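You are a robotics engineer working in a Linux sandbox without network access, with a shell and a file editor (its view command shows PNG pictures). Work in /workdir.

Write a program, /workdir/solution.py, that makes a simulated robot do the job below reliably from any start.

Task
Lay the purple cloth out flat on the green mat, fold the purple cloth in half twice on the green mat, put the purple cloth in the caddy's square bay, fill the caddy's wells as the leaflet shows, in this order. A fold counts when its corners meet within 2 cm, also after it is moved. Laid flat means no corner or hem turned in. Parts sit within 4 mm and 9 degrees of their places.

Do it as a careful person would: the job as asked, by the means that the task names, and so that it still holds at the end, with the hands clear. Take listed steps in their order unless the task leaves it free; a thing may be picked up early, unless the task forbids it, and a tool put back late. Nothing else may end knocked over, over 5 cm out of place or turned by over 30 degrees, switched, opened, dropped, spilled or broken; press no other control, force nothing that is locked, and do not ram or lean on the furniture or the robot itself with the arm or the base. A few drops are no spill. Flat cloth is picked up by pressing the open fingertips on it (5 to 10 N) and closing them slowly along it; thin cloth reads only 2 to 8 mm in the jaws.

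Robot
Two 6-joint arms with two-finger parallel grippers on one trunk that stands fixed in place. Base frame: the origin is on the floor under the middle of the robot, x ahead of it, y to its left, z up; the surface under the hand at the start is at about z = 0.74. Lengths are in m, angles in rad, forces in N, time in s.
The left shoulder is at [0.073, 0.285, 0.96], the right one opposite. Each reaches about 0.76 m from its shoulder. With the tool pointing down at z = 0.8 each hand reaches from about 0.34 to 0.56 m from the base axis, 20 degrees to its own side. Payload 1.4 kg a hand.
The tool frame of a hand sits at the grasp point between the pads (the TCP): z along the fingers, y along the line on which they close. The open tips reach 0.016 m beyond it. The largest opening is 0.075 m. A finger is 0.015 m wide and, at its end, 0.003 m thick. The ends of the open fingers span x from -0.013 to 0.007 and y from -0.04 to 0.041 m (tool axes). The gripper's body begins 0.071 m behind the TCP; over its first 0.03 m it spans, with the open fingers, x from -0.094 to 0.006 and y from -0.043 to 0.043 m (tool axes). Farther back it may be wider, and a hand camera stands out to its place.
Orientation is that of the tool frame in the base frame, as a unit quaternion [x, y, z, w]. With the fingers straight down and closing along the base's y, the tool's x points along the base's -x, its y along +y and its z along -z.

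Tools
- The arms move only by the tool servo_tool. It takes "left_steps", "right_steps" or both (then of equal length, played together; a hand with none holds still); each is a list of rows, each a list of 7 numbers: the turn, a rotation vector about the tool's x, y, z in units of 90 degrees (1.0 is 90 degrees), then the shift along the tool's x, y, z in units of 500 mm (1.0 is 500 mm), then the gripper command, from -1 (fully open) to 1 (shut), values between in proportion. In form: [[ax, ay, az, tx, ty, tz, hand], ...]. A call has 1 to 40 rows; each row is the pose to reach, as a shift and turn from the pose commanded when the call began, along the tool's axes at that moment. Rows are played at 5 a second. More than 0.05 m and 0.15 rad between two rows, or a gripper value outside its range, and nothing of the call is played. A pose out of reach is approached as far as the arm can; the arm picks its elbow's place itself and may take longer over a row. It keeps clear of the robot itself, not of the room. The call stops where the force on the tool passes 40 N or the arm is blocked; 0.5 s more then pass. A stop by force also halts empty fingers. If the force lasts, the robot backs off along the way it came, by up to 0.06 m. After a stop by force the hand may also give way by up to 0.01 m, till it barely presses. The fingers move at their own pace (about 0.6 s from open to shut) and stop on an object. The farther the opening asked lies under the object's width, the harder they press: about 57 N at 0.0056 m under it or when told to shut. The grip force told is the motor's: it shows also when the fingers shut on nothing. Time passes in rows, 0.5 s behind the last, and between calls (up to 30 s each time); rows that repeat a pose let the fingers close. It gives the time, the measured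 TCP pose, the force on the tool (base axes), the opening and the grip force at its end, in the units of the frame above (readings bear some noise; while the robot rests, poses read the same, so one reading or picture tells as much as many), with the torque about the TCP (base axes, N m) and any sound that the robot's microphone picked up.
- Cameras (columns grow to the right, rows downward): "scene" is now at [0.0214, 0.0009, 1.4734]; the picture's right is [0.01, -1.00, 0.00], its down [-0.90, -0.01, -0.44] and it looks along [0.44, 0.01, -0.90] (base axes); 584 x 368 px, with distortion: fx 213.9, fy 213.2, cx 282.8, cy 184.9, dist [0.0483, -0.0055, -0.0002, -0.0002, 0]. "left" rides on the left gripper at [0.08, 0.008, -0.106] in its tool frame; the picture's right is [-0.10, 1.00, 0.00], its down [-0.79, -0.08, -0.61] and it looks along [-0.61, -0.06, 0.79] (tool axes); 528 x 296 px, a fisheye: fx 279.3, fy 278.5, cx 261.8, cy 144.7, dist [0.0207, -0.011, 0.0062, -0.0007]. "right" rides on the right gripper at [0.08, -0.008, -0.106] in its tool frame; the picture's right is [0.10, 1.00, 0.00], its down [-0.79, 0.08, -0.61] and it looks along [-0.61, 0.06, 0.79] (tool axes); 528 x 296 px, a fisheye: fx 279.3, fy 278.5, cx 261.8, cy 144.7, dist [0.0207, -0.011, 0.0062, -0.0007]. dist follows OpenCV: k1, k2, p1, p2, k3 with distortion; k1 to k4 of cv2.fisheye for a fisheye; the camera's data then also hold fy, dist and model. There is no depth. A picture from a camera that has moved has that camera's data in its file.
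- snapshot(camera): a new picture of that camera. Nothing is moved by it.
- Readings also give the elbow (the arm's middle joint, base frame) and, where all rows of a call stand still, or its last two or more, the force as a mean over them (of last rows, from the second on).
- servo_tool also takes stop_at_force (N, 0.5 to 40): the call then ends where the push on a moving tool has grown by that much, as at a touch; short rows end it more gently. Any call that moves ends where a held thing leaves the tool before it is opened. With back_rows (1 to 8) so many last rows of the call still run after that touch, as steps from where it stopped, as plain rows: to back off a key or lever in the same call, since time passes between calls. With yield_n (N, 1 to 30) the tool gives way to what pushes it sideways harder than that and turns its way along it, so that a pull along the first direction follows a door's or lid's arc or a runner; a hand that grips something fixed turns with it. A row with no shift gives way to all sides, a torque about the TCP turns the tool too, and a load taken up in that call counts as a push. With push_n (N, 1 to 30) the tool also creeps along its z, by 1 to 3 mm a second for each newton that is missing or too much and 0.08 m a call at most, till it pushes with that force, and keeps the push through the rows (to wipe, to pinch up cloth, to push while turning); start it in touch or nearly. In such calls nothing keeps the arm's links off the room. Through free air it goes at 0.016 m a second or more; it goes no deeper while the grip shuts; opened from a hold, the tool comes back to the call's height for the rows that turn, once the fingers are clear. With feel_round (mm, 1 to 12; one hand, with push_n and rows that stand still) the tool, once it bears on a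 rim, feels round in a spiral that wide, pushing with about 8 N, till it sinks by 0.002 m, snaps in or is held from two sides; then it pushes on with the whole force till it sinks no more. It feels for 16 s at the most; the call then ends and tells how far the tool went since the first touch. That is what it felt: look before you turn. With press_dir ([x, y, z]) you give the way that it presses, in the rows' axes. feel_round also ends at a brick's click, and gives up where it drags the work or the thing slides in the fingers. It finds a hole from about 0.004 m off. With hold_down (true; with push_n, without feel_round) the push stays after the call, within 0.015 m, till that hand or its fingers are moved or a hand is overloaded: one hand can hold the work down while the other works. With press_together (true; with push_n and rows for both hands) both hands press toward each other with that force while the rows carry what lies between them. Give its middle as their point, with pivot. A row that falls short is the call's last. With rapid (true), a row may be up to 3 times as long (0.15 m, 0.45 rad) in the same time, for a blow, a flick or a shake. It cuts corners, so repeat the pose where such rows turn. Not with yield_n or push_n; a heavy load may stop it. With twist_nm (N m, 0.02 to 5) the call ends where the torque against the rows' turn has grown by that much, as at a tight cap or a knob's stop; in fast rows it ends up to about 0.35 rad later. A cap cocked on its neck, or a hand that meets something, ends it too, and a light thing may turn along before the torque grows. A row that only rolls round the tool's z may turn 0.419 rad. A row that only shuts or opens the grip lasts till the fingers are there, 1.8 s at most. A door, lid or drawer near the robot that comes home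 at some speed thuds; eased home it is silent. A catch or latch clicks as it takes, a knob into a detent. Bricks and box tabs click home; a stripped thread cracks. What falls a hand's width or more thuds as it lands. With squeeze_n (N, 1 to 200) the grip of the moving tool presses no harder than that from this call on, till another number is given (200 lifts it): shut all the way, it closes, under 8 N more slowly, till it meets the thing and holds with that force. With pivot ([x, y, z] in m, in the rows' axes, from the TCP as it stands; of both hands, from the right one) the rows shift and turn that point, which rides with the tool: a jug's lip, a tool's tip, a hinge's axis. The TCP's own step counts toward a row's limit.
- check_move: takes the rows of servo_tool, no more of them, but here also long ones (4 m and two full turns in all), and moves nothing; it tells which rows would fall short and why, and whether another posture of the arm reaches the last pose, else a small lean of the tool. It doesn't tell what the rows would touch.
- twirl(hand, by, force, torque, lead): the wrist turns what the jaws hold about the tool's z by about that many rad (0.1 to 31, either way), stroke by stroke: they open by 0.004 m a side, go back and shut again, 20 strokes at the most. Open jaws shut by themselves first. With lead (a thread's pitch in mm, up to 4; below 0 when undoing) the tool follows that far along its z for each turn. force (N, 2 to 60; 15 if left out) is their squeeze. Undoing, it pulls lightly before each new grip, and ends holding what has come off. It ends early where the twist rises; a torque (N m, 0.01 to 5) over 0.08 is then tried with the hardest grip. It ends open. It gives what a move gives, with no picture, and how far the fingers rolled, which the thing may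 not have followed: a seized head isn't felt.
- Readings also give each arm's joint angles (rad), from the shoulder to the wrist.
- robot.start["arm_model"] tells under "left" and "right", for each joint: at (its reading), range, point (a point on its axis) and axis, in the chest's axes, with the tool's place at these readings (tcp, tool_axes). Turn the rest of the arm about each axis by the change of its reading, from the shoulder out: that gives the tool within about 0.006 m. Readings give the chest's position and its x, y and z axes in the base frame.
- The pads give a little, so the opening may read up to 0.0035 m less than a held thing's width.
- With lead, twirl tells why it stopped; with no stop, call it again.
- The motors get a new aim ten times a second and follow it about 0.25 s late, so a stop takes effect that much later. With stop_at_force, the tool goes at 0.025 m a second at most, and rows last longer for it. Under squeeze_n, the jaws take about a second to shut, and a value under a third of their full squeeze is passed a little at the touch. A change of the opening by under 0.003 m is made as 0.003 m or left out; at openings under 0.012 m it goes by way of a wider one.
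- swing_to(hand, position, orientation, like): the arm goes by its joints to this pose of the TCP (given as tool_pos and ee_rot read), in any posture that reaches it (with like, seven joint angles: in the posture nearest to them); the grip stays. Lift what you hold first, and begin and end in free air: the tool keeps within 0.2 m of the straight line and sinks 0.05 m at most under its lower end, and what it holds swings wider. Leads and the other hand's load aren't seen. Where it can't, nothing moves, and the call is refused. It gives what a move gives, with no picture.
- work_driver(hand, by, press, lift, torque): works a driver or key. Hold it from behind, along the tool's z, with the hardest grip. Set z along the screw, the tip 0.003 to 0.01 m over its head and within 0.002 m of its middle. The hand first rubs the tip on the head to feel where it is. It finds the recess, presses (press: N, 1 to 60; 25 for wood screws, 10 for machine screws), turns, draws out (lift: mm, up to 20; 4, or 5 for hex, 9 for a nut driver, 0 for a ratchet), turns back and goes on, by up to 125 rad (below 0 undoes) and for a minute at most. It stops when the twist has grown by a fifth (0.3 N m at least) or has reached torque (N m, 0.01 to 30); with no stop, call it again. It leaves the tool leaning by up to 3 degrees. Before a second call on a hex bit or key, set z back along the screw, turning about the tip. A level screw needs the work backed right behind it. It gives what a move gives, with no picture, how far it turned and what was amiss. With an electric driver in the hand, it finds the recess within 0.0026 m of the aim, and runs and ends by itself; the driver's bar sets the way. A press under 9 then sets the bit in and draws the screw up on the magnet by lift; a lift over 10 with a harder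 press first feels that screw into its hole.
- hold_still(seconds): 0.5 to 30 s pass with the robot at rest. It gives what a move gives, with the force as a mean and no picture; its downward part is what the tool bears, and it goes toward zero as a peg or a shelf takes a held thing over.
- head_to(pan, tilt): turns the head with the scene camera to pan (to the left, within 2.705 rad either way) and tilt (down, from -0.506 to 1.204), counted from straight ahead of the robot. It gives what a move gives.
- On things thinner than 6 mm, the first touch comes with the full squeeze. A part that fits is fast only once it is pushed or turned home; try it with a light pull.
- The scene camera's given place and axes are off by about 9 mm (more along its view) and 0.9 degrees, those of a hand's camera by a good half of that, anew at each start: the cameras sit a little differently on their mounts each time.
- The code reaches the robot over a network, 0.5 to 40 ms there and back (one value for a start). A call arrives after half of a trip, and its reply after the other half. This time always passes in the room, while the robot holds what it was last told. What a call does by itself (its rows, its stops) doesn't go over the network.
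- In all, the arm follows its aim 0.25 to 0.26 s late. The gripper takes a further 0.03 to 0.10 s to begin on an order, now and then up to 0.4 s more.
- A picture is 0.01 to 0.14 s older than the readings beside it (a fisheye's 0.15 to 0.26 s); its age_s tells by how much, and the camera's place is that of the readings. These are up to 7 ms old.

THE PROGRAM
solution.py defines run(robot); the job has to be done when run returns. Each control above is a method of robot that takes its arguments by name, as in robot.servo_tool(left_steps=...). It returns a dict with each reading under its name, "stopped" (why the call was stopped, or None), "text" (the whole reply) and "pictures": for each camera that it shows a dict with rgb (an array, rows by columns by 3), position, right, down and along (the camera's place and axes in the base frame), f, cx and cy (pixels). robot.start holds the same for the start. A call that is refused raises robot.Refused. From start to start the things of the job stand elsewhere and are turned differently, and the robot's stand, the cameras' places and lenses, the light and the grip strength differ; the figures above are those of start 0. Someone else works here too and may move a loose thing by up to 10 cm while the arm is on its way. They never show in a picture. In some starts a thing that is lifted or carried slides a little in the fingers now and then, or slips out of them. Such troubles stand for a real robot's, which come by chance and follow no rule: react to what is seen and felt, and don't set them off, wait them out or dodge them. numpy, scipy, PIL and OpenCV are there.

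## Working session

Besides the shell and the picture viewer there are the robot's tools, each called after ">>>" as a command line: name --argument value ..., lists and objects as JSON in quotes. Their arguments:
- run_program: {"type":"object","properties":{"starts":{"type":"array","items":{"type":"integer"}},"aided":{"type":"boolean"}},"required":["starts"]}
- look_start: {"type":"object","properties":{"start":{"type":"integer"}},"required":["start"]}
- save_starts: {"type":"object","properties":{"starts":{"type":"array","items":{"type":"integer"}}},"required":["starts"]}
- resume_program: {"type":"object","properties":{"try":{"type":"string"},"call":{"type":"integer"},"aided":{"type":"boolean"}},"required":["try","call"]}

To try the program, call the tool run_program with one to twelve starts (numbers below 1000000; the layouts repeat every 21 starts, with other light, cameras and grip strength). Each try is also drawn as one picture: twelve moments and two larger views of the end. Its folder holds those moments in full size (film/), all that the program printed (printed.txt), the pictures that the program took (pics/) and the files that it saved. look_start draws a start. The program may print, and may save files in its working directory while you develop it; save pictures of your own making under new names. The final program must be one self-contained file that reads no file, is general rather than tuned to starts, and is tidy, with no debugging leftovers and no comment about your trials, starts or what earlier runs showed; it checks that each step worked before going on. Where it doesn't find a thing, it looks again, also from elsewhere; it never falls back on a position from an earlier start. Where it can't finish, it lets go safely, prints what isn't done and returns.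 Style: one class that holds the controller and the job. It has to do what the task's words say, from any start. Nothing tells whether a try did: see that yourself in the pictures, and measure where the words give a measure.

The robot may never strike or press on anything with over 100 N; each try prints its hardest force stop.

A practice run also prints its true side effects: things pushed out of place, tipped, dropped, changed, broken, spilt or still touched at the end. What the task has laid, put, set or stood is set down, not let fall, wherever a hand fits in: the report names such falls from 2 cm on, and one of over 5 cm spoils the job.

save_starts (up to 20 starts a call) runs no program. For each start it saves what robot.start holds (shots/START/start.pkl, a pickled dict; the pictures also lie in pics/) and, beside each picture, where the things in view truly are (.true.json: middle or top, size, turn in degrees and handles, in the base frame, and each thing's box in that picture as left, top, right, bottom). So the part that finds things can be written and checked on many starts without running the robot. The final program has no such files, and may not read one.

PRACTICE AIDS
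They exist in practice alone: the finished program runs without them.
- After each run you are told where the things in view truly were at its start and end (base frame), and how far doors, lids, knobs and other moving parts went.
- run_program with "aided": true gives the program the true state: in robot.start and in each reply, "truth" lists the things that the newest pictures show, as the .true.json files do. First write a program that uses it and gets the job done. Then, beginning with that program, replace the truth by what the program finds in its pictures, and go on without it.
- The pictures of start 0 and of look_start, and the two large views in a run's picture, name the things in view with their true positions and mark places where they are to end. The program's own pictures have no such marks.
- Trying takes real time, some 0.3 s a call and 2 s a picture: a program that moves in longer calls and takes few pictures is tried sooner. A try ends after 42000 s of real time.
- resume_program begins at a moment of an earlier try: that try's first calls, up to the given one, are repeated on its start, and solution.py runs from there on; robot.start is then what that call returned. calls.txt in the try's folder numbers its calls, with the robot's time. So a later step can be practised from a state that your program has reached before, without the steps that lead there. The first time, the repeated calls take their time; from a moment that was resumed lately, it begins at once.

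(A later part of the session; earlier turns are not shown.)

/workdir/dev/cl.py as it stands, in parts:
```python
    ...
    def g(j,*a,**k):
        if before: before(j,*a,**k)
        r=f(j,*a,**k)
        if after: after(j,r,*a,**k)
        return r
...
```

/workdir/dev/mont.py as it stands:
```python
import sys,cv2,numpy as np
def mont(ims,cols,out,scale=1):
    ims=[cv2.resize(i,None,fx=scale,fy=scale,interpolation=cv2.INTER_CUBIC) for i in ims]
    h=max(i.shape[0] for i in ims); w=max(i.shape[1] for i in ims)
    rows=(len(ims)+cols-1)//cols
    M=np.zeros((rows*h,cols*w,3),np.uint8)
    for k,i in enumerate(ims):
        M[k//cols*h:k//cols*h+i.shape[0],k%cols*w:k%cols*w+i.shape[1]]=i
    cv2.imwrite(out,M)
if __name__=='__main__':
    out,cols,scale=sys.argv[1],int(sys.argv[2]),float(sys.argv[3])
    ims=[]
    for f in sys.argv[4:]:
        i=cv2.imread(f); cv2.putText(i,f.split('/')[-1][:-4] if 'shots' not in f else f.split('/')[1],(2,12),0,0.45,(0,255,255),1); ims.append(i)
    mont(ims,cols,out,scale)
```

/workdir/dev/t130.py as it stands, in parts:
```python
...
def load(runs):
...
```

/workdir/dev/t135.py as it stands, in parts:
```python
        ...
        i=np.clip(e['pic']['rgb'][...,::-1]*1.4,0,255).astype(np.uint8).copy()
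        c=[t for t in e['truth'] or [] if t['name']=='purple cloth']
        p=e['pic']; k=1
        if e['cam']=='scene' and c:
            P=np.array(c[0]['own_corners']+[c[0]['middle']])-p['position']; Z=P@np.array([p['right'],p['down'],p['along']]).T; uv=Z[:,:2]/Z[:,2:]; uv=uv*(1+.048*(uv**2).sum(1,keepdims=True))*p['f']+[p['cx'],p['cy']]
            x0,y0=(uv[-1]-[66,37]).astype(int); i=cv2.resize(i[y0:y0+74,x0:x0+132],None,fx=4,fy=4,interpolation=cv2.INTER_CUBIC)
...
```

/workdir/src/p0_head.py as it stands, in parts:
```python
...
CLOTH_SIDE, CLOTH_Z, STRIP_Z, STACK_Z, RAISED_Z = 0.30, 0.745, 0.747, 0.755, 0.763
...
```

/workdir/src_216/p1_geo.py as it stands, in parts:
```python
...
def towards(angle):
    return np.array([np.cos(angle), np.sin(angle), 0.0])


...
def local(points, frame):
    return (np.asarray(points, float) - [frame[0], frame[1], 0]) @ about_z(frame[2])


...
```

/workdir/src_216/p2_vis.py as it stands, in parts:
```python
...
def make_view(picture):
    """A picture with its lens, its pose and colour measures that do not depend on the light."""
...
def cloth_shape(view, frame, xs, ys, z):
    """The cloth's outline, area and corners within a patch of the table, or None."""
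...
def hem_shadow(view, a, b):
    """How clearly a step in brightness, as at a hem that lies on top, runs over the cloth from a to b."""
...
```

View /workdir/view/a.png

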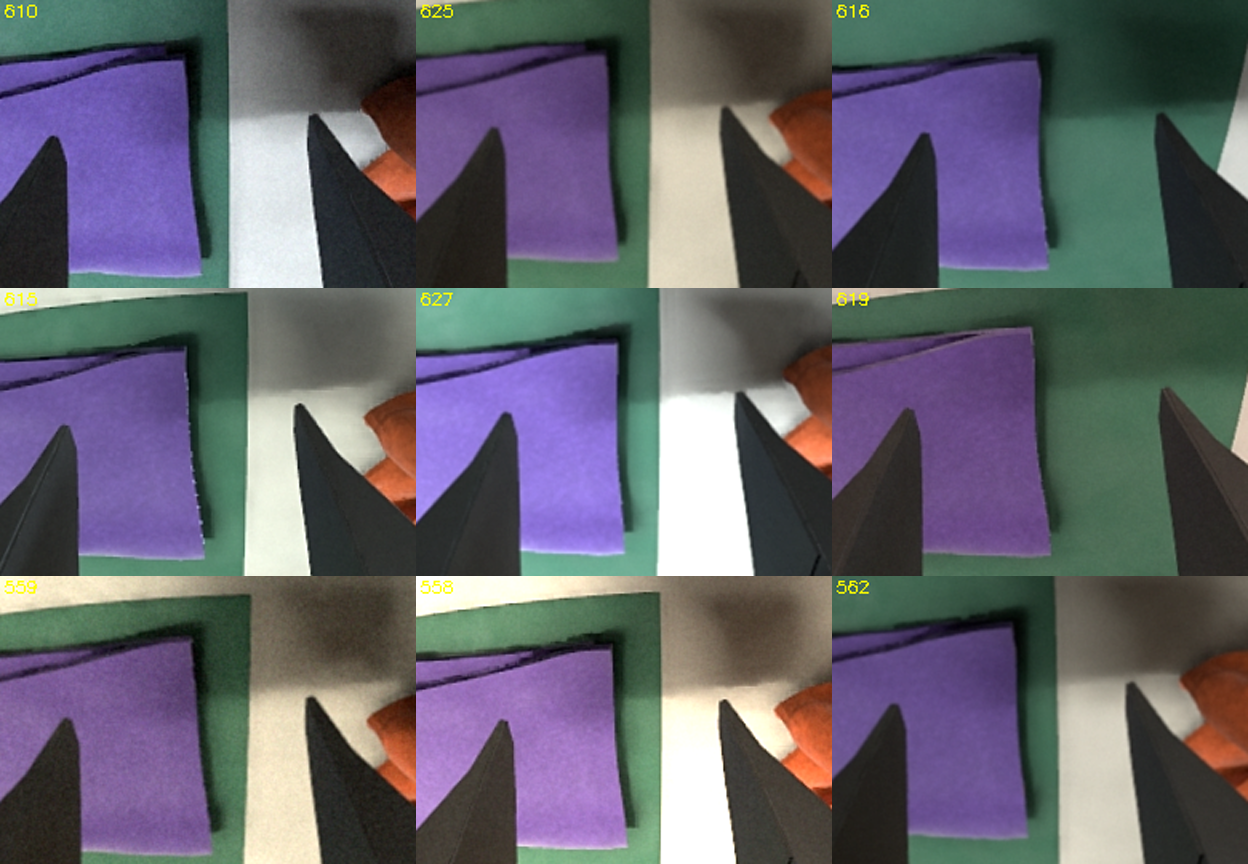

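```bash
cd /workdir/dev && sed -i "s/\[c\[0\]\['middle'\]\]/[np.mean(c[0]['own_corners'],0)]/" t135.py && python3 t135.py 225_start650 59,63,Xc0 3 0.85
```

```text
(no output)
```

View /workdir/view/a.png

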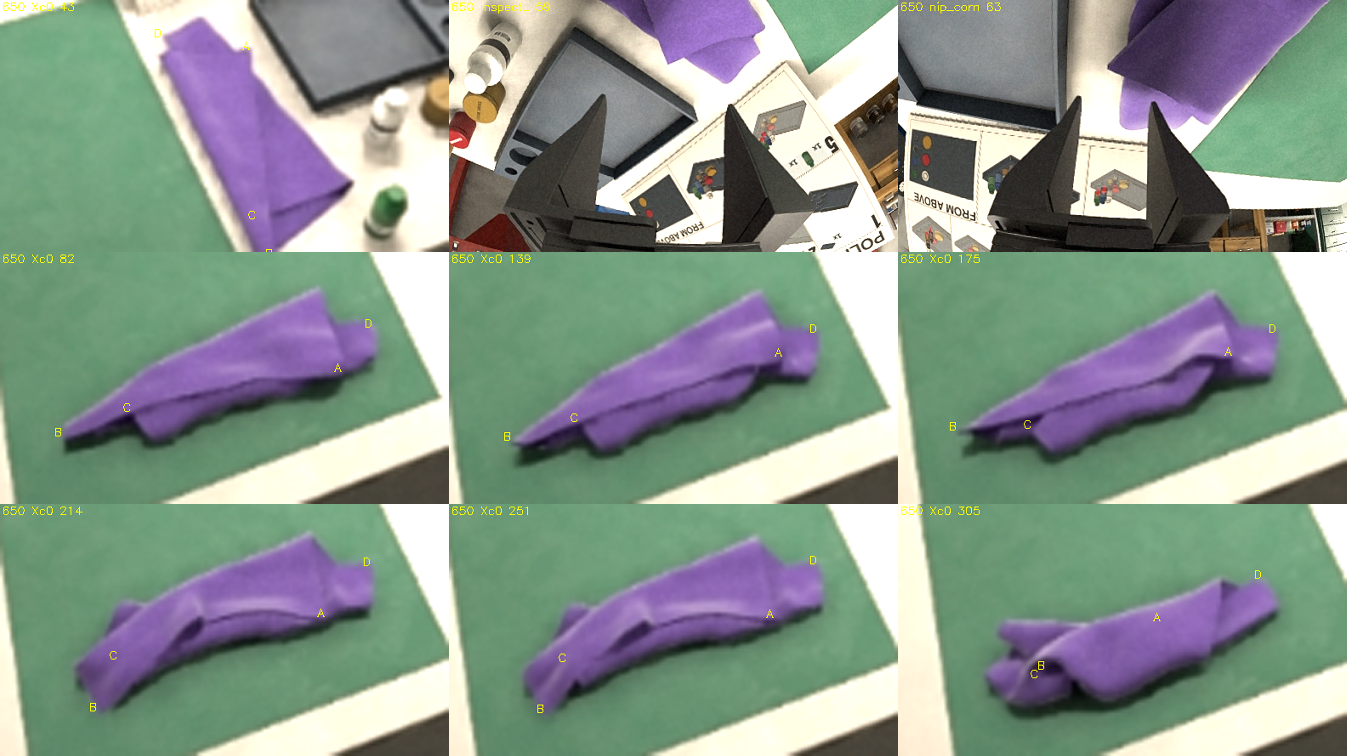

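```bash
cd /workdir/dev && cat > t136.py <<'Q'
import glob,re,sys,pickle,collections
R=collections.defaultdict(list)
for r in range(int(sys.argv[1]),400):
  for d in sorted(glob.glob('/workdir/runs/%d_start*/dbg.txt'%r)):
    t=open(d).read(); s=int(re.search(r'start(\d+)',d).group(1))
    if not t.startswith('cad'): continue
    L=t.split('\n'); k=[i for i,l in enumerate(L) if l.startswith('@') or l.startswith('EXC')]
    if not k: continue
    pre=[l for l in L[1:k[0]]]; g=[l for l in pre if re.match(r'[ns]\d',l)]
    kind='nip' if len(g)>1 and g[1][0]=='n' else 'scoop'
    ok=len(g)==2 and L[k[0]].startswith('@')
    R[kind].append(ok)
    if not ok: print(r,s,'L%d'%(s%21),';'.join(x[:22] for x in pre)[:150],L[k[0]][:25])
    elif kind=='nip': R['L%d'%(s%21)].append(g[1][1:])
for k,v in R.items(): print(k,(len(v),sum(v)) if k in('nip','scoop') else ' '.join(v))
Q
python3 t136.py 170
```

```text
170 128 L2  @76 open 1.0 s296
171 117 L12  @79 open 1.0 s287
171 136 L10 WRONG alloy (-34 7) U @78 open 0.99 s294
171 137 L11  @76 open 1.0 s296
171 140 L14  @75 open 0.96 s278 NOTFLA
171 142 L16  @78 open 1.0 s295
171 146 L20  @78 open 1.0 s297
181 174 L6 n7.7;s3.8;n2.4;n2.4 @115 open 1.0 s293
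200 233 L2 !54  r:meet the other  @77 open 0.99 s290
200 234 L3  @79 open 1.0 s292
200 235 L4  @78 open 0.99 s291
200 236 L5 !55  r:meet the other  @79 open 1.0 s294
200 237 L6  @84 open 0.99 s286
200 239 L8  @77 open 0.98 s289
200 241 L10 WRONG alloy (-30 6) U @78 open 0.99 s294
200 243 L12  @78 open 1.0 s285
200 245 L14  @76 open 0.98 s278
200 247 L16  @77 open 0.97 s285
201 233 L2 !55  r:meet the other  @79 open 1.0 s297
201 234 L3  @79 open 1.0 s290
201 236 L5  @79 open 1.0 s294
201 237 L6  @78 open 1.0 s287
201 241 L10 WRONG alloy (-30 6) U @77 open 0.99 s294
201 243 L12  @82 open 0.98 s281
203 223 L13 !52 3l held thing left @76 open 1.0 s298
203 231 L0  @77 open 0.99 s284
203 251 L20  @81 open 0.98 s293
203 253 L1  @79 open 1.0 s290
203 255 L3  @78 open 1.0 s294
203 258 L6  @77 open 1.0 s287
203 260 L8 WRONG alloy (-5 -255) ;WRONG touch (-26 166)  @78 open 0.99 s283
203 262 L10  @79 open 1.0 s295
203 264 L12  @77 open 0.99 s285
203 266 L14  @79 open 1.0 s289
203 268 L16  @78 open 1.0 s294
203 271 L19  @80 open 1.0 s294
204 223 L13  @75 open 1.0 s293
204 231 L0  @76 open 1.0 s283
204 251 L20 !53 3l held thing left @78 open 1.0 s298
204 253 L1  @82 open 1.0 s296
204 255 L3  @76 open 1.0 s292
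204 258 L6  @76 open 1.0 s285
204 260 L8 WRONG alloy (-5 -255) ;WRONG touch (-26 166)  @77 open 0.99 s283
204 262 L10  @75 open 1.0 s296
204 264 L12  @75 open 0.99 s283
204 266 L14  @75 open 1.0 s292
204 268 L16  @76 open 1.0 s296
204 271 L19  @79 open 0.99 s282
205 279 L6 n3.3;s4.2;s2.9 @82 open 1.0 s285
205 285 L12 n4.0;s4.3;s2.5 @82 open 0.99 s280
208 316 L1 n8.4;s4.3;s2.6 @83 open 0.99 s285
208 333 L18 n7.6;s4.0;s2.4 @79 open 0.99 s283
211 358 L1  @80 open 0.99 s285
211 359 L2  @79 open 1.0 s295
211 361 L4  @78 open 0.99 s286
211 365 L8 WRONG alloy (-33 3) U @77 open 0.99 s289
211 367 L10  @77 open 0.99 s292
211 368 L11  @76 open 0.99 s293
211 370 L13  @74 open 1.0 s292
211 371 L14  @76 open 0.99 s293
211 372 L15  @79 open 1.0 s298
211 373 L16  @78 open 1.0 s296
211 374 L17  @79 open 0.99 s290
211 377 L20  @81 open 1.0 s292
213 396 L18 n3.7;s4.2;s2.4 @81 open 1.0 s285
215 438 L18 n3.8;s5.9;s3.5 @81 open 1.0 s286
215 442 L1 n8.2;s4.1;s2.9 @84 open 1.0 s288
217 489 L6 WRONG alloy (-15 221) ;n4.3;s4.0;s3.0 @82 open 0.99 s283
220 543 L18 n7.8;s4.3;s2.7 @79 open 1.0 s287
221 547 L1 n4.0;s4.0;s2.9 @81 open 1.0 s286
222 588 L0 n3.7;s4.0;s2.5 @86 open 0.99 s286
222 606 L18 n4.2;s4.0;s3.2 @78 open 1.0 s285
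223 606 L18 n4.2;s4.2;s2.6 @79 open 1.0 s286
224 621 L12 n7.1;s4.1;s3.1 @82 open 0.96 s282
225 650 L20 n4.1;n4.0;n4.7;s0.0;s4.0;s0.0;n0.2;the right hand missed ;n4.0;s2.5;!164 4r held thing lef;the cloth slipped out ;n3.2;s0.0;s3.4;n3.8;n0.0;the right h EXC Trouble('the cloth co
scoop (319, 245)
nip (5, 4)
L13 2.8 2.9
L11 3.8
L1 2.9
```

```bash
cd /workdir && cat src/p3_ctl.py
```

```text
class Packer:
    """Controls the two arms and does the job with them."""

    def __init__(self, robot):
        self.robot = robot
        self.reply = robot.start
        self.command = {hand: self.joints(hand) for hand in SIDE}
        self.adrift = set(SIDE)
        self.opening = {hand: FULL_OPENING for hand in SIDE}
        self.errors = {hand: np.zeros(len(ARM_SPREAD)) for hand in SIDE}
        self.mount = {hand: camera_on_tool(hand, np.zeros(6)) for hand in SIDE}
        self.sightings = {hand: [] for hand in SIDE}
        self.scene_change = np.zeros(6)
        self.pan = self.gaze = None
        self.mat = self.sheet = None
        self.caddy = None
        self.folds = 0
        self.poses, self.held = {}, {}
        self.seated, self.lost = [], {}

    # ---- Moving the arms ---------------------------------------------------------------
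    def read_pose(self, hand):
        return (np.array(self.reply[hand + "_tool_pos"], float),
                Rotation.from_quat(self.reply[hand + "_ee_rot"]).as_matrix())

    def joints(self, hand):
        return inverse(hand, self.read_pose(hand))[0]

    def pose(self, hand):
        """The true place of the fingertips and the tool's true axes, as far as they are known."""
        point, axes = true_pose(hand, self.joints(hand), self.errors[hand])
        return point + axes @ TIP, axes

    def width(self, hand):
        return self.reply[hand + "_gripper_width"]

    def solve(self, hand, pose):
        """The joint readings at which the fingertips are truly at `pose`, and the reach left over."""
        goal = reading = pose[0] - pose[1] @ TIP, pose[1]
        for _ in range(3):
            q = inverse(hand, reading)[0]
            read, true = forward(hand, q), true_pose(hand, q, self.errors[hand])
            reading = goal[0] + read[0] - true[0], read[1] @ true[1].T @ goal[1]
        return inverse(hand, reading)

    def reach(self, hand, tip, axes, spare=0.08, give=0.0):
        """The pose with the fingertips at `tip` that the arm can take with the least change of `axes`.

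        Where no axes will do, the tips may fall short by up to `give`.
        """
        q = self.solve(hand, (tip, axes))[0]
        read, true = forward(hand, q), true_pose(hand, q, self.errors[hand])
        across, stretch = towards(bearing(hand, tip) - np.pi / 2), unit(np.cross(axes[:, 2], tip - arm_base(hand)))
        for lean, hinge in product(np.arange(0, 1.5, 0.02), (stretch, -across, across, towards(np.pi / 2))):
            trial = turn(lean * hinge) @ axes
            for _ in range(2):
                q, margin = inverse(hand, (tip - trial @ TIP + read[0] - true[0], read[1] @ true[1].T @ trial))
                trial = trial @ about_z(SIDE[hand] * (q[5] - np.clip(q[5], -MOST_ROLL, MOST_ROLL)))
            if margin > spare - 0.05 and self.solve(hand, (tip, trial))[1] > spare:
                return tip, trial
        if give > 0:
            return self.reach(hand, tip + 0.006 * unit(arm_base(hand) + [0.3, 0, 0] - tip), axes, spare, give - 0.006)
        raise Trouble(f"the {hand} hand cannot reach {np.round(tip, 2).tolist()}")

    def choose(self, hand, options, opening, moved=(), room=(-1, 0.004)):
        """The cheapest of these options (cost, poses, ...) whose poses the arm reaches with room for fingers and hand."""
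        for option in sorted(options, key=lambda option: option[0]):
            if all(inverse(hand, (pose[0] - pose[1] @ TIP, pose[1]))[1] > -0.2 and self.solve(hand, pose)[1] > 0.1
                   and np.greater(self.clearance(pose, opening, moved), room).all() for pose in option[1]):
                return option[1:]
        raise Trouble(f"the {hand} hand has no pose with enough room")

    def play(self, commands, openings=None, **options):
        """Plays equally long lists of joint commands. Tells whether they ran to their end."""
        count = len(next(iter(commands.values())))
        table = {hand: np.c_[np.r_[[self.command[hand]], rows],
                             np.r_[self.opening[hand],
                                   np.broadcast_to((openings or {}).get(hand, self.opening[hand]), count)]]
                 for hand, rows in commands.items()}

        def rows_at(hand, times):
            rows = np.array([np.interp(times, np.arange(count + 1), column) for column in table[hand].T]).T
            return rows, [forward(hand, row)[:2] for row in rows]

        times = np.arange(count + 1.0)
        for limits in ((0.047, 0.142), (0.049, 0.147), (0.049, 0.147)):
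            sizes = np.max([[stride(a, b, *limits) for a, b in zip(poses, poses[1:])]
                            for _, poses in (rows_at(hand, times) for hand in table)], 0)
            times = np.concatenate([[0]] + [np.linspace(a, b, int(size) + 2)[1:] for a, b, size in zip(times, times[1:], sizes)])
        for chunk in np.array_split(times[1:], (len(times) + 38) // 40):
            steps = {}
            for hand in table:
                (point, axes, _), (rows, poses) = forward(hand, self.command[hand]), rows_at(hand, chunk)
                steps[hand + "_steps"] = [np.r_[turn_of(axes.T @ pose[1]) / (np.pi / 2), axes.T @ (pose[0] - point) / 0.5,
                                                np.clip(1 - 2 * row[6] / FULL_OPENING, -1, 1)].tolist() for row, pose in zip(rows, poses)]
                self.command[hand], self.opening[hand] = rows[-1, :6], rows[-1, 6]
            self.reply = self.robot.servo_tool(**steps, **options)
            cut_short = self.reply["stopped"] or any("out of reach" in key for key in self.reply)
            if cut_short or "push_n" in options:
                self.command.update({hand: self.joints(hand) for hand in commands})
                self.adrift |= set(commands)
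            if cut_short:
                return False
        return True

    def drive(self, paths, openings=None, rest=0, **options):
        """Takes the joints along their paths, leading each by as much as its friction holds it back."""
        commands = {}
        for hand, path in paths.items():
            last = self.joints(hand)
            lead, commands[hand] = self.command[hand] - last, []
            limits = np.clip(lead, -1.7 * JOINT_LAG, -JOINT_LAG), np.clip(lead, JOINT_LAG, 1.7 * JOINT_LAG)
            for q in list(path) + [path[-1]] * rest:
                lead, last = np.clip(lead + 3 * (q - last), *limits), q
                commands[hand].append(q + lead)
        return self.play(commands, openings, **options)

    def follow(self, routes, step=0.03, openings=None, rest=0, adapt=False, **options):
        """Moves the fingertips in straight lines, the hands passing their n-th poses together.

        With `adapt` the hands lean and roll away from the given axes where their reach calls for it.
        """
        paths, last = {hand: [] for hand in routes}, {hand: self.pose(hand) for hand in routes}
        for stage in zip(*routes.values()):
            goals = dict(zip(routes, stage))
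            count = 1 + int(max(stride(last[hand], goals[hand], step, min(0.12, 6 * step)) for hand in goals))
            for hand, goal in goals.items():
                poses = [between(last[hand], goal, (i + 1) / count) for i in range(count)]
                paths[hand] += [self.solve(hand, self.reach(hand, *pose, give=0.03) if adapt else pose)[0]
                                for pose in poses]
            last = goals
        return self.drive(paths, openings, rest, **options)

    def swing(self, goals, openings=None, rest=0):
        """Moves the hands through free air, each joint turning evenly."""
        ends = {hand: (self.joints(hand), self.solve(hand, goal)[0]) for hand, goal in goals.items()}
        count = 1
        for hand in goals:
            poses = [forward(hand, q)[:2] for q in np.linspace(*ends[hand], 9)]
            count = max(count, 1 + int(8 * max(stride(a, b, 0.045, 0.135) for a, b in zip(poses, poses[1:]))))
        return self.drive({hand: np.linspace(*ends[hand], count + 1)[1:] for hand in goals}, openings, rest)

    def settle(self, goals, tolerance=0.0015, tries=3):
        """Works off what the joints' friction leaves between the fingertips and their goal points, unless something holds them up."""
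        for _ in range(tries):
            commands = {}
            for hand, goal in goals.items():
                miss, (point, axes), q = goal - self.pose(hand)[0], self.read_pose(hand), self.joints(hand)
                if np.linalg.norm(miss) > tolerance and unit(miss) @ self.reply[hand + "_force"] > -12:
                    change = inverse(hand, (point + miss, axes))[0] - q
                    slack = np.maximum(JOINT_LAG - np.sign(change) * (self.command[hand] - q), 0)
                    commands[hand] = [self.command[hand] + change + 0.8 * slack * np.clip(change / 0.002, -1, 1)]
            if not commands or not self.play(commands):
                return

    def press(self, hands, force=7.0):
        """Lowers fingertips that are about to touch till they bear on what lies under them."""
        heights = {hand: np.inf for hand in hands}
        for _ in range(8):
            commands = {}
            for hand, before in heights.items():
                heights[hand], push = self.pose(hand)[0][2], self.reply[hand + "_force"][2]
                if push < force or (push < 2 * force and before - heights[hand] > 0.0012):
                    point, axes, _ = forward(hand, self.command[hand])
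                    depth = np.clip(0.0015 * (force - push), 0.003, 0.008)
                    commands[hand] = [inverse(hand, (point - depth * UP, axes))[0]]
            if not commands or not self.play(commands):
                return

    def grip(self, openings, rows=1, **options):
        widths = {hand: np.linspace(self.opening[hand], end, rows + 1)[1:] for hand, end in openings.items()}
        return (self.play({hand: [self.command[hand]] * rows for hand in openings}, widths, **options)
                or self.play({hand: [self.command[hand]] for hand in openings}, openings, **options))

    def rise(self, *hands, z=0.9):
        """Lifts the hands clear, and there pins down any command that a stop has left unknown."""
        poses = {hand: self.pose(hand) for hand in hands}
        routes = {hand: [(at_height(tip, z), axes)] for hand, (tip, axes) in poses.items() if tip[2] < z - 0.01}
        if routes:
            self.follow(routes, 0.03, adapt=True)
        for hand in sorted(self.adrift & set(hands)):
            q = self.joints(hand)
            with suppress(self.robot.Refused):
                self.reply = self.robot.swing_to(
                    hand=hand, position=list(self.reply[hand + "_tool_pos"]),
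                    orientation=list(self.reply[hand + "_ee_rot"]), like=list(self.reply[hand + "_joint angles"]))
                self.command[hand] = q
                self.adrift.remove(hand)

    def park(self, *hands):
        """Takes the hands out of the scene camera's sight."""
        hands = hands or tuple(SIDE)
        self.rise(*hands)
        self.swing({hand: (arm_base(hand) + [0.02, 0.23 * SIDE[hand], 0.015], tool_axes(1.48 * SIDE[hand], 0.1))
                    for hand in hands}, {hand: FULL_OPENING for hand in hands})

    # ---- Looking -----------------------------------------------------------------------
    def snapshot(self, camera):
        view = make_view(self.robot.snapshot(camera=camera)["pictures"][camera])
        if camera in SIDE:
            read_axes = view.pose[1] @ camera_on_tool(camera, np.zeros(6))[1].T
            view.joints, view.opening = inverse(camera, (self.read_pose(camera)[0], read_axes))[0], self.width(camera)
        return view

    def landmarks(self, eye, things):
        edges = mat_edges(self.mat) if "mat" in things else []
        if "caddy" in things and np.linalg.norm(eye[:2] - self.caddy[:2]) < 0.42:
            edges += caddy_edges(self.caddy, eye, self.seated)
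        return edges

    def turn_head(self, pan):
        if pan != self.pan:
            self.robot.head_to(pan=float(pan), tilt=1.0)
            self.reply, self.pan = self.robot.hold_still(seconds=0.5), pan

    def scene(self, aside=0.0):
        """A picture from the head, registered on the mat."""
        self.turn_head(self.gaze + aside)
        view = self.snapshot("scene")
        given = view.pose

        def pose_for(change):
            return compose(given, nudged((np.zeros(3), np.eye(3)), self.scene_change + change))

        change, _, count = fit_edges(view, pose_for, lambda eye: mat_edges(self.mat),
                                     np.array([0.002] * 3 + [0.004] * 3), (4, 2.5))
        view.pose = pose_for(change if count > 30 else np.zeros(6))
        return view

    def look(self, hand, things=("mat", "caddy")):
        """A picture from a resting hand, registered on the edges of these things."""
        self.reply = self.robot.hold_still(seconds=0.5)
        view = self.snapshot(hand)
        self.register(hand, view, things)
        return view

    def register(self, hand, view, things, coarse=False):
        """Finds the hand's true pose from its picture, and learns the arm's errors from it."""
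        mount = self.mount[hand]
        tool, fingers = true_pose(hand, view.joints, self.errors[hand]), hand_mask(view, mount, view.opening)
        view.pose = compose(tool, mount)
        view.hidden = np.max([fingers] + [part_mask(view, part, compose(tool, (foot + TIP, axes))) for part, (foot, axes) in self.held.items()]
                             + [part_mask(view, part, pose) / 2 for part, pose in self.poses.items() if part not in self.held], 0)
        spread, reaches, rings = np.array([0.003] * 3 + [0.007] * 3), (7, 4, 2.5), 1 if "mat" in things else 2
        if coarse:
            spread, reaches, rings = np.array([0.015] * 3 + [0.05] * 3), (45, 30, 18, 10, 6, 3, 2.5), 0
        change, weight, view.support = search_edges(view, lambda change: compose(nudged(tool, change), mount),
                                                    lambda eye: self.landmarks(eye, things), spread, reaches, rings)
        view.tool, view.hidden = nudged(tool, change), fingers
        view.pose = compose(view.tool, mount)
        if view.support >= 25:
            certainty = np.linalg.inv(4 * np.linalg.inv(weight + np.diag(spread ** -2.0) / 50)
                                      + np.diag([0.0008] * 3 + [0.002] * 3) ** 2)
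            self.sightings[hand].append((view.joints, view.tool, np.linalg.cholesky(certainty).T))
            self.fit_arm(hand)

    def fit_arm(self, hand):
        """Fits the arm's errors to its sightings, most closely in postures like the last one."""
        errors, last = self.errors[hand], self.sightings[hand][-1][0]
        for _ in range(3):
            slopes, misses = [np.diag(1 / ARM_SPREAD)], [-errors / ARM_SPREAD]
            for q, seen, weight in self.sightings[hand][-40:]:
                pose, slope = true_pose(hand, q, errors, slopes=True)
                miss = weight @ np.r_[seen[0] - pose[0], turn_of(seen[1] @ pose[1].T)]
                trust = 1 / np.sqrt(1 + miss @ miss / 12) / np.hypot(1, np.linalg.norm(q - last) / 0.3)
                slopes.append(trust * weight @ slope)
                misses.append(trust * miss)
            errors = errors + np.linalg.lstsq(np.concatenate(slopes), np.concatenate(misses), rcond=None)[0]
        self.errors[hand] = errors

    def viewpoint(self, hand, target, away=0.3, roll=0.0, lowest=0.865, slant=0.0):
        """A reachable pose from which the hand's camera sees `target` just clear of the fingertips."""
        facing, (eye, lens) = bearing(hand, target), self.mount[hand]
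        sight, options = unit(lens @ [0, -0.27, 1]), []
        for swivel, lean in product((0, 0.5, -0.5, 1, -1), np.arange(-0.7, 0.75, 0.05)):
            axes = tool_axes(facing, lean, roll + swivel)
            cost = abs(np.arccos(-(axes @ sight)[2]) - slant) + abs(swivel)
            options += [(cost + 3 * extra, (target - axes @ (eye + (away + extra) * sight - TIP), axes))
                        for extra in np.arange(0, 0.2, 0.02)]
        for _, pose in sorted(options, key=lambda option: option[0]):
            if pose[0][2] >= lowest and distance(hand, pose[0]) > 0.15 and inverse(hand, (pose[0] - pose[1] @ TIP, pose[1]))[1] > 0.25:
                return pose
        raise Trouble(f"the {hand} hand cannot look at {np.round(target, 2).tolist()}")

    def find_mat(self):
        """Turns the head till the mat is found, then centres it between mat and caddy."""
        for pan in (0.0, 0.6, -0.6):
            self.turn_head(pan)
            view = self.snapshot("scene")
            steps = np.arange(-1.0, 1.0, 0.004)
            points = grid((0, 0, 0), steps[steps > 0.05], steps, MAT_Z)
            green = cv2.morphologyEx((sample(view.green, project(view, points)) > 0.5).astype(np.uint8),
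                                     cv2.MORPH_OPEN, np.ones((5, 5), np.uint8))
            count, labels, stats, _ = cv2.connectedComponentsWithStats(green)
            if count < 2 or stats[1:, 4].max() * 0.004 ** 2 < 0.08:
                continue
            patch = points[labels == 1 + stats[1:, 4].argmax()]
            yaw = wrap(np.radians(cv2.minAreaRect(patch[:, :2].astype(np.float32))[2]), np.pi / 2)
            square = local(patch, (0, 0, yaw))
            middle = place([square[:, 0].max() - MAT_HALF, square[:, 1].min() + MAT_HALF, 0], (0, 0, yaw))
            self.mat = np.r_[middle[:2], yaw]
            self.gaze = heading(place([0, -0.2, TABLE_Z], self.mat))
            self.turn_head(self.gaze)
            view = self.snapshot("scene")
            given, frame = view.pose, self.mat

            def pose_for(change):
                eye, axes = compose(given, nudged((np.zeros(3), np.eye(3)), change))
                moved = frame + change[6:]
                return place(local(eye, moved), frame), about_z(-change[8]) @ axes

            change, _, count = fit_edges(view, pose_for, lambda eye: mat_edges(frame),
                                         np.array([0.007] * 3 + [0.01] * 3 + [0.05, 0.05, 0.1]), (12, 7, 4, 2.5))
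            if count > 60:
                self.mat, self.scene_change = frame + change[6:], change[:6]
                return
        raise Trouble("the green mat is not to be seen")

    def calibrate(self, hand):
        """Learns how the camera sits on the hand and how the arm errs, from views of the mat."""
        corner = place([-0.08, -0.1 if hand == "left" else -0.22, MAT_Z], self.mat)
        shots = [(corner, 0.36, 0.0, 0.6), (corner, 0.36, 1.0, 0.6), (corner, 0.36, -1.0, 0.6),
                 (place([0.18, -0.2, MAT_Z], self.mat), 0.3, 0.0, 0.8),
                 (place([0.16, 0.16 if hand == "left" else -0.2, MAT_Z], self.mat), 0.3, 0.5 * SIDE[hand], 0.5),
                 (place([-0.15, -0.2, MAT_Z], self.mat), 0.3, -0.4, 0.3)]
        views = []
        for target, away, roll, slant in shots:
            with suppress(Trouble):
                pose = self.viewpoint(hand, target, away, roll, 0.885, slant)
                self.swing({hand: pose}, {hand: 0.0 if len(views) % 2 else FULL_OPENING}, rest=2)
                views.append(self.snapshot(hand))
        shift, spread = np.zeros(6), np.array([0.004] * 3 + [0.006] * 3)
        for reach in (22, 12, 6, 3, 2):
            matches = [(view, *match_edges(view, finger_edges(view.opening), reach, camera_on_tool(hand, shift)))
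                       for view in views]

            def misfit(trial):
                mount = camera_on_tool(hand, trial)
                return np.concatenate([((project(view, points, mount) - pixels) * normals).sum(1) * 4 / reach
                                       for view, points, pixels, normals in matches] + [trial / spread])

            shift = least_squares(misfit, shift, loss="soft_l1", x_scale=spread).x
        self.mount[hand] = camera_on_tool(hand, shift)
        for coarse in (True, True, False):
            self.sightings[hand] = []
            for view in views:
                self.register(hand, view, ("mat",), coarse)
        if len(self.sightings[hand]) < 3:
            raise Trouble(f"the {hand} hand's camera does not find the mat")
```

```bash
cd /workdir && cat src/p3z_world.py | sed -n 1,102p | grep -n "def clearance" -A22; grep -n "def cloth_shape" -A95 src/p2_vis.py
```

```text
88:    def clearance(self, pose, opening, moved=()):
89-        """How far the fingers, and how far the rest of the hand, stay from the things on the table.
90-
91-        `moved` gives the pose of a part that is between the fingers.
92-        """
93-        gaps, moved = [], dict(moved)
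94-        for points, fingers in zip(hand_points(round(opening, 3)), (True, False)):
95-            points = pose[0] + points @ pose[1].T
96-            inside = local(points, self.caddy)
97-            top = [CADDY_HALF[0], BAY_MIDDLE[1] - BAY_HALF, BLOCK_Z] if fingers else [*CADDY_HALF, WALL_Z]
98-            gap = [gap_to_box(inside, [*-CADDY_HALF, 0], top), points[:, 2] - TABLE_Z + fingers,
99-                   gap_to_box(inside - np.outer(inside[:, 2] - TABLE_Z, [0.35, 0, 0]), *LEAFLET_ROOM)]
100-            gap += [gap_to_part(points, part, pose) for part, pose in {**self.poses, **moved}.items() if not (fingers and part in moved)]
101-            gaps.append(np.min(gap))
102-        return gaps
209:def cloth_shape(view, frame, xs, ys, z):
210-    """The cloth's outline, area and corners within a patch of the table, or None."""
211-    points, step = grid(frame, xs, ys, z), xs[1] - xs[0]
212-    pixels = project(view, points)
213-    hidden = sample(view.hidden, pixels, 1) > 0
214-    hidden[[0, -1]] = hidden[:, [0, -1]] = True
215-    mask = ((sample(view.purple, pixels) > 0.5) & ~hidden).astype(np.uint8)
216-    contours = cv2.findContours(mask, cv2.RETR_EXTERNAL, cv2.CHAIN_APPROX_NONE)[0]
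217-    contour = max(contours, key=cv2.contourArea, default=None)
218-    if contour is None or cv2.contourArea(contour) * step ** 2 < 0.0004:
219-        return None
220-    mask = cv2.drawContours(np.zeros(mask.shape, np.float32), [contour], -1, 1, -1)
221-    columns, rows = contour[:, 0].T
222-    disc = cv2.getStructuringElement(cv2.MORPH_ELLIPSE, (2 * round(0.016 / step) + 1,) * 2).astype(np.float32)
223-    share = cv2.filter2D(mask, -1, disc / disc.sum())[rows, columns]
224-    inside = cv2.filter2D(mask[..., None] * points, -1, disc / disc.sum())[rows, columns] / share[:, None]
225-    free = cv2.distanceTransform((~hidden).astype(np.uint8), cv2.DIST_L2, 3)[rows, columns] * step > 0.008
226-    edge, corners = points[rows, columns], []
227-    for i in np.argsort(share):
228-        near = np.linalg.norm(edge - edge[i], axis=1) < 0.022
229-        if share[i] > 0.49:
230-            break
231-        if free[i] and share[i] <= share[near].min():
232-            corners.append(Corner(edge[i], unit(at_height(edge[i] - inside[i], 0)), share[i], view.pose[0]))
233-        free &= ~near
234-    return SimpleNamespace(edge=edge, corners=corners, area=mask.sum() * step ** 2,
235-                           middle=points[mask > 0].mean(0), view=view)
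236-
237-
238-def hem_shadow(view, a, b):
239-    """How clearly a step in brightness, as at a hem that lies on top, runs over the cloth from a to b."""
240-    share, across = np.linspace(0.1, 0.9, 30)[:, None], unit(np.cross(UP, b - a))
241-    offsets = np.arange(-0.012, 0.013, 0.004)
242-    lines = np.array([a + share * (b - a) + (first + share * (last - first) + 4 * bow * share * (1 - share)) * across
243-                      for first in offsets for last in offsets for bow in offsets])
244-    pixels = [project(view, lines + offset * across) for offset in (-0.009, -0.003, 0.003, 0.009)]
245-    steps = np.diff([np.log(sample(view.value, spot) + 0.02) for spot in pixels], axis=0)
246-    step = np.clip((steps[1] - (steps[0] + steps[2]) / 2) / 0.12, -1, 1)
247-    inside = cv2.erode(view.purple, np.ones((3, 3), np.uint8))
248-    return np.abs((step * sample(inside, pixels[0]) * sample(inside, pixels[3])).mean(1)).max()
249-
250-
251-def cloth_near(view, point, half=0.08):
252-    steps = np.arange(-half, half, 0.001)
253-    shape = cloth_shape(view, (point[0], point[1], 0), steps, steps, point[2])
254-    if shape is None:
255-        raise Trouble("the cloth is not where it was expected")
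256-    return shape
257-
258-
259-def corner_near(view, point, outward, within=0.035):
260-    """The cloth's corner that points `outward` close to `point`."""
261-    costs = [(np.linalg.norm(corner.point - point) + 0.3 * corner.share, corner)
262-             for corner in cloth_near(view, point).corners
263-             if corner.outward @ outward > 0.6 and np.linalg.norm(corner.point - point) < within]
264-    if not costs:
265-        raise Trouble("a corner of the cloth is not where it was expected")
266-    return min(costs, key=lambda entry: entry[0])[1]
267-
268-
269-def outer_corner(view, point, facing, side):
270-    """The near corner, on this side, of a box round all the layers that end close to `point`."""
271-    for half in (0.06, 0.04):
272-        edge = local(cloth_near(view, point, half).edge, (0, 0, facing))
273-        point = place([np.percentile(edge[:, 0], 5), np.percentile(edge[:, 1], 50 + 45 * side), point[2]], (0, 0, facing))
274-    return point
275-
276-
277-def edge_near(view, point, inward):
278-    """Where a line through `point` along the heading `inward` enters the cloth."""
279-    edge = local(cloth_near(view, point, 0.035).edge, (*point[:2], inward))
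280-    return point + np.percentile(edge[np.argsort(np.abs(edge[:, 1]))[:32], 0], 20) * towards(inward)
281-
282-
283-def corner_at(corner, z):
284-    """The corner moved along its line of sight to another height."""
285-    ray = corner.point - corner.eye
286-    return corner._replace(point=corner.eye + ray * (z - corner.eye[2]) / ray[2])
287-
288-
289-def cloth_box(shape, yaw):
290-    """The smallest box round the cloth: its frame, its sides, and the cloth's own corners in it.
291-
292-    The corners come in the order near right, near left, far left, far right.
293-    """
294-    turned = np.radians(cv2.minAreaRect(shape.edge[:, :2].astype(np.float32))[2])
295-    yaw += wrap(turned - yaw, np.pi / 2)
296-    edge = local(shape.edge, (0, 0, yaw))
297-    frame = np.r_[place((edge.min(0) + edge.max(0)) / 2, (0, 0, yaw))[:2], yaw]
298-    corners = shape.edge[(edge[:, :2] @ [[-1, -1, 1, 1], [-1, 1, 1, -1]]).argmax(0)]
299-    return frame, np.ptp(edge[:, :2], axis=0), corners
300-
301-
302-def caddy_guess(view, mat):
303-    """The frame at which a slate-blue patch of the caddy's size stands out best from the table."""
304-    step, best = 0.004, (0.45, None)
```

```bash
cd /workdir/dev && cat > t137.py <<'Q'
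import sys,glob,pickle,cv2,numpy as np,re
exec(''.join(open(f).read() for f in sorted(glob.glob('/workdir/src/p*.py'))))
np.set_printoptions(precision=3,suppress=True)
for d in sorted(sum((glob.glob('/workdir/runs/'+p) for p in sys.argv[1].split(',')),[])):
  try: L=pickle.load(open(d+'/log.pkl','rb'))
  except Exception: continue
  E=[e for e in L if e.get('tag')=='Xc0']
  if not E or E[0]['n']>60: continue
  e=E[0]; v=make_view(e['pic']); v.pose=e['pose']; mat=e['mat']
  shape=cloth_shape(v,mat,np.arange(-0.36, 0.36, 0.002),np.arange(-0.72, 0.4, 0.002), CLOTH_Z)
  o=[]
  for pair in combinations(shape.corners,2):
    right,left=sorted(pair,key=lambda c:c.point@towards(mat[2]+2)); length=np.linalg.norm(right.point-left.point)
    if abs(length/CLOTH_SIDE-.96)<.1: sh=hem_shadow(shape.view,right.point,left.point); o.append((round(sh-2*(right.share+left.share),2),round(sh,2),round(length,3)))
  o.sort(reverse=True); s=int(d.split('start')[1])
  if o[0][1]<.4 or len(o)>1 and o[0][0]-o[1][0]<.15: print(d[-12:],'L%d'%(s%21),np.array(o[:2]).tolist(),re.findall(r'^[ns]\d.*$',open(d+'/dbg.txt').read(),re.M)[:3])
Q
python3 t137.py '21[3-8]_*,22*_*'
```

```text
213_start397 L19 [[-0.9200000166893005, 0.38999998569488525, 0.299], [-1.3600000143051147, 0.05999999865889549, 0.3]] ['n7.4', 's2.4']
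213_start398 L20 [[-1.0700000524520874, 0.33000001311302185, 0.293], [-1.2899999618530273, 0.07000000029802322, 0.301]] ['n3.8', 's2.9']
214_start409 L10 [[-0.9800000190734863, 0.49000000953674316, 0.292], [-1.090000033378601, 0.5400000214576721, 0.264]] ['n7.1', 's2.4']
214_start414 L15 [[-0.7900000214576721, 0.7400000095367432, 0.292], [-0.9300000071525574, 0.6800000071525574, 0.313]] ['n6.7', 's2.7']
215_start445 L4 [[-0.5899999737739563, 0.7900000214576721, 0.292], [-0.7300000190734863, 0.8299999833106995, 0.26]] ['n3.8', 's2.7']
216_start463 L1 [[-0.9800000190734863, 0.36000001430511475, 0.295], [-1.2999999523162842, 0.05000000074505806, 0.302]] ['n4.1', 's2.9']
216_start473 L11 [[-1.1399999856948853, 0.3400000035762787, 0.285], [-1.2899999618530273, 0.05000000074505806, 0.302]] ['n3.0', 's2.8']
217_start484 L1 [[-1.0, 0.38999998569488525, 0.29], [-1.3300000429153442, 0.10999999940395355, 0.299]] ['n3.8', 's2.8']
217_start492 L9 [[-0.9900000095367432, 0.3700000047683716, 0.289], [-1.2799999713897705, 0.09000000357627869, 0.304]] ['n7.4', 's2.7']
217_start494 L11 [[-1.0299999713897705, 0.3400000035762787, 0.297], [-1.3200000524520874, 0.07000000029802322, 0.3]] ['n3.0', 's2.7']
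218_start496 L13 [[-1.0700000524520874, 0.3400000035762787, 0.293], [-1.4199999570846558, 0.07000000029802322, 0.294]] ['n3.8', 's2.6', 'n1()']
218_start497 L14 [[-1.0299999713897705, 0.5, 0.293], [-1.100000023841858, 0.4699999988079071, 0.311]] ['n6.8', 's2.5', 'n1()']
218_start515 L11 [[-1.2100000381469727, 0.25999999046325684, 0.285], [-1.3799999952316284, 0.07999999821186066, 0.298]] ['n3.8', 'n3.8', 'n1()']
220_start531 L6 [[-0.9100000262260437, 0.3799999952316284, 0.296], [-1.4199999570846558, 0.09000000357627869, 0.31]] ['n3.4', 's3.6']
221_start558 L12 [[-1.0199999809265137, 0.36000001430511475, 0.289], [-1.2699999809265137, 0.30000001192092896, 0.31]] ['n2.8', 's3.2']
221_start587 L20 [[-1.0800000429153442, 0.33000001311302185, 0.293], [-1.350000023841858, 0.07000000029802322, 0.294]] ['n3.5', 's2.9']
222_start606 L18 [[-1.0499999523162842, 0.3499999940395355, 0.29], [-1.2699999809265137, 0.3199999928474426, 0.311]] ['n4.2', 's4.0', 's3.2']
223_start600 L12 [[-1.0099999904632568, 0.38999998569488525, 0.293], [-1.2599999904632568, 0.3799999952316284, 0.306]] ['n3.3', 's2.7']
223_start606 L18 [[-1.0499999523162842, 0.36000001430511475, 0.29], [-1.2699999809265137, 0.3100000023841858, 0.311]] ['n4.2', 's4.2', 's2.6']
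224_start610 L1 [[-1.1100000143051147, 0.25, 0.298], [-1.2899999618530273, 0.07000000029802322, 0.308]] ['n4.3', 'n2.9']
225_start648 L18 [[-1.0299999713897705, 0.3700000047683716, 0.295], [-1.149999976158142, 0.4000000059604645, 0.262]] ['n3.9', 's2.6']
225_start650 L20 [[-1.1299999952316284, 0.2800000011920929, 0.289], [-1.1799999475479126, 0.10000000149011612, 0.299]] ['n4.1', 'n4.0', 'n4.7']
```

```bash
cd /workdir/dev && cat > t138.py <<'Q'
import sys,glob,pickle,cv2,numpy as np,re
exec(''.join(open(f).read() for f in sorted(glob.glob('/workdir/src/p[01]*.py'))))
for d in sorted(sum((glob.glob('/workdir/runs/'+p) for p in sys.argv[1].split(',')),[])):
  try: L=pickle.load(open(d+'/log.pkl','rb'))
  except Exception: continue
  o=[];on=False
  for e in L:
    t=e.get('tag','')
    if t=='Xc1': on=True
    c=[x for x in e['truth'] or [] if x['name']=='purple cloth']
    if on and c and 'mat' in e:
        P=1e3*local(c[0]['own_corners'],e['mat']); o.append('%s %.0f/%.0f/%.0f'%(t[:4],*(P[1]-P[2])))
    if t=='Xc2': break
  print(d[-12:].replace('start',''),' '.join(o if len(sys.argv)>2 else [o[0],o[-1]] if o else []),end='\n' if len(sys.argv)>2 else ' | ')
Q
python3 t138.py '224_*610,224_*625,224_*616,224_*615,224_*609,225_*635,225_*646' v; python3 t138.py '22[0145]_*' | sed 's/Xc[12] //g'
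```

```text
224_609 Xc1 -0/9/10 bite -0/9/10 bite -0/9/10 bite -0/9/10 left 0/6/10 tow_ 0/6/10 tow_ 2/3/10 Xk5 2/3/10 Xc2 5/4/7
224_610 Xc1 1/9/13 bite 1/9/13 bite 1/9/13 bite 1/9/13 left 2/8/13 Xk5 2/9/12 Xc2 11/11/8
224_615 Xc1 -3/6/10 bite -3/6/10 bite -3/6/10 bite -3/6/10 left -3/5/10 Xk5 -3/5/10 Xc2 4/5/5
224_616 Xc1 -4/7/13 bite -4/7/13 bite -4/7/13 bite -4/7/13 left -4/6/13 tow_ -4/6/13 tow_ -4/6/13 Xk5 -3/7/13 Xc2 6/11/7
224_625 Xc1 0/11/11 bite 0/11/11 bite 0/11/11 bite 0/11/11 left 2/8/11 tow_ 2/8/11 tow_ 2/8/11 Xk5 2/9/11 Xc2 11/11/8
225_635 Xc1 1/9/12 bite 1/9/12 bite 1/9/12 bite 1/9/12 left 1/9/12 tow_ 1/9/12 tow_ 3/8/12 Xk5 2/8/12 Xc2 12/13/8
225_646 Xc1 -3/8/10 bite -3/8/10 bite -3/8/10 bite -3/8/10 left -2/-1/9 tow_ -2/-1/9 tow_ -0/-3/9 Xk5 -0/-3/9 Xc2 3/-1/6
220_525 -6/14/19 -4/8/15 | 220_526 -2/5/12 -2/4/6 | 220_528 -14/4/13 -12/7/9 | 220_531 -6/3/10 -4/4/8 | 220_534 -5/7/9 -5/8/7 | 220_537 -6/7/11 -6/7/8 | 220_540 -5/1/11 -3/4/9 | 220_542 -4/6/11 -5/7/9 | 220_543 -6/11/11 -6/9/6 | 220_544 -1/9/13 -0/9/10 | 220_563 -2/6/8 -2/5/7 | 220_565 6/13/14 5/16/9 | 221_546 -1/10/8 0/10/5 | 221_547 -1/7/11 -1/8/9 | 221_552 -5/5/11 -5/5/10 | 221_557 -1/9/11 2/8/6 | 221_558 -2/10/12 -2/9/6 | 221_559 -4/6/11 0/8/6 | 221_562 -1/12/13 -2/11/10 | 221_564 -6/13/10 -5/14/7 | 221_566 -4/12/12 -4/13/9 | 221_567 -7/1/12 -6/1/9 | 221_578 -2/11/13 -1/12/13 | 221_587 -1/14/14 -1/11/7 | 224_609 -0/9/10 5/4/7 | 224_610 1/9/13 11/11/8 | 224_611 -4/3/14 -1/5/8 | 224_613 2/4/9 3/5/6 | 224_615 -3/6/10 4/5/5 | 224_616 -4/7/13 6/11/7 | 224_619 -3/5/12 -4/4/8 | 224_620 -2/7/12 -1/3/6 | 224_621 -9/16/10 -6/18/8 | 224_623 -1/7/9 -1/5/8 | 224_625 0/11/11 11/11/8 | 224_627 -3/11/12 -3/8/10 | 225_630 -2/11/10 2/12/7 | 225_631 1/10/14 2/10/6 | 225_633 1/11/8 -1/12/8 | 225_635 1/9/12 12/13/8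 | 225_636 -2/11/13 -1/10/6 | 225_641 -2/9/12 -2/9/7 | 225_642 -3/9/12 -3/6/7 | 225_643 -3/9/11 1/10/6 | 225_644 1/7/8 0/7/7 | 225_646 -3/8/10 3/-1/6 | 225_648 -2/16/13 -2/16/10 | 225_650  | 
```

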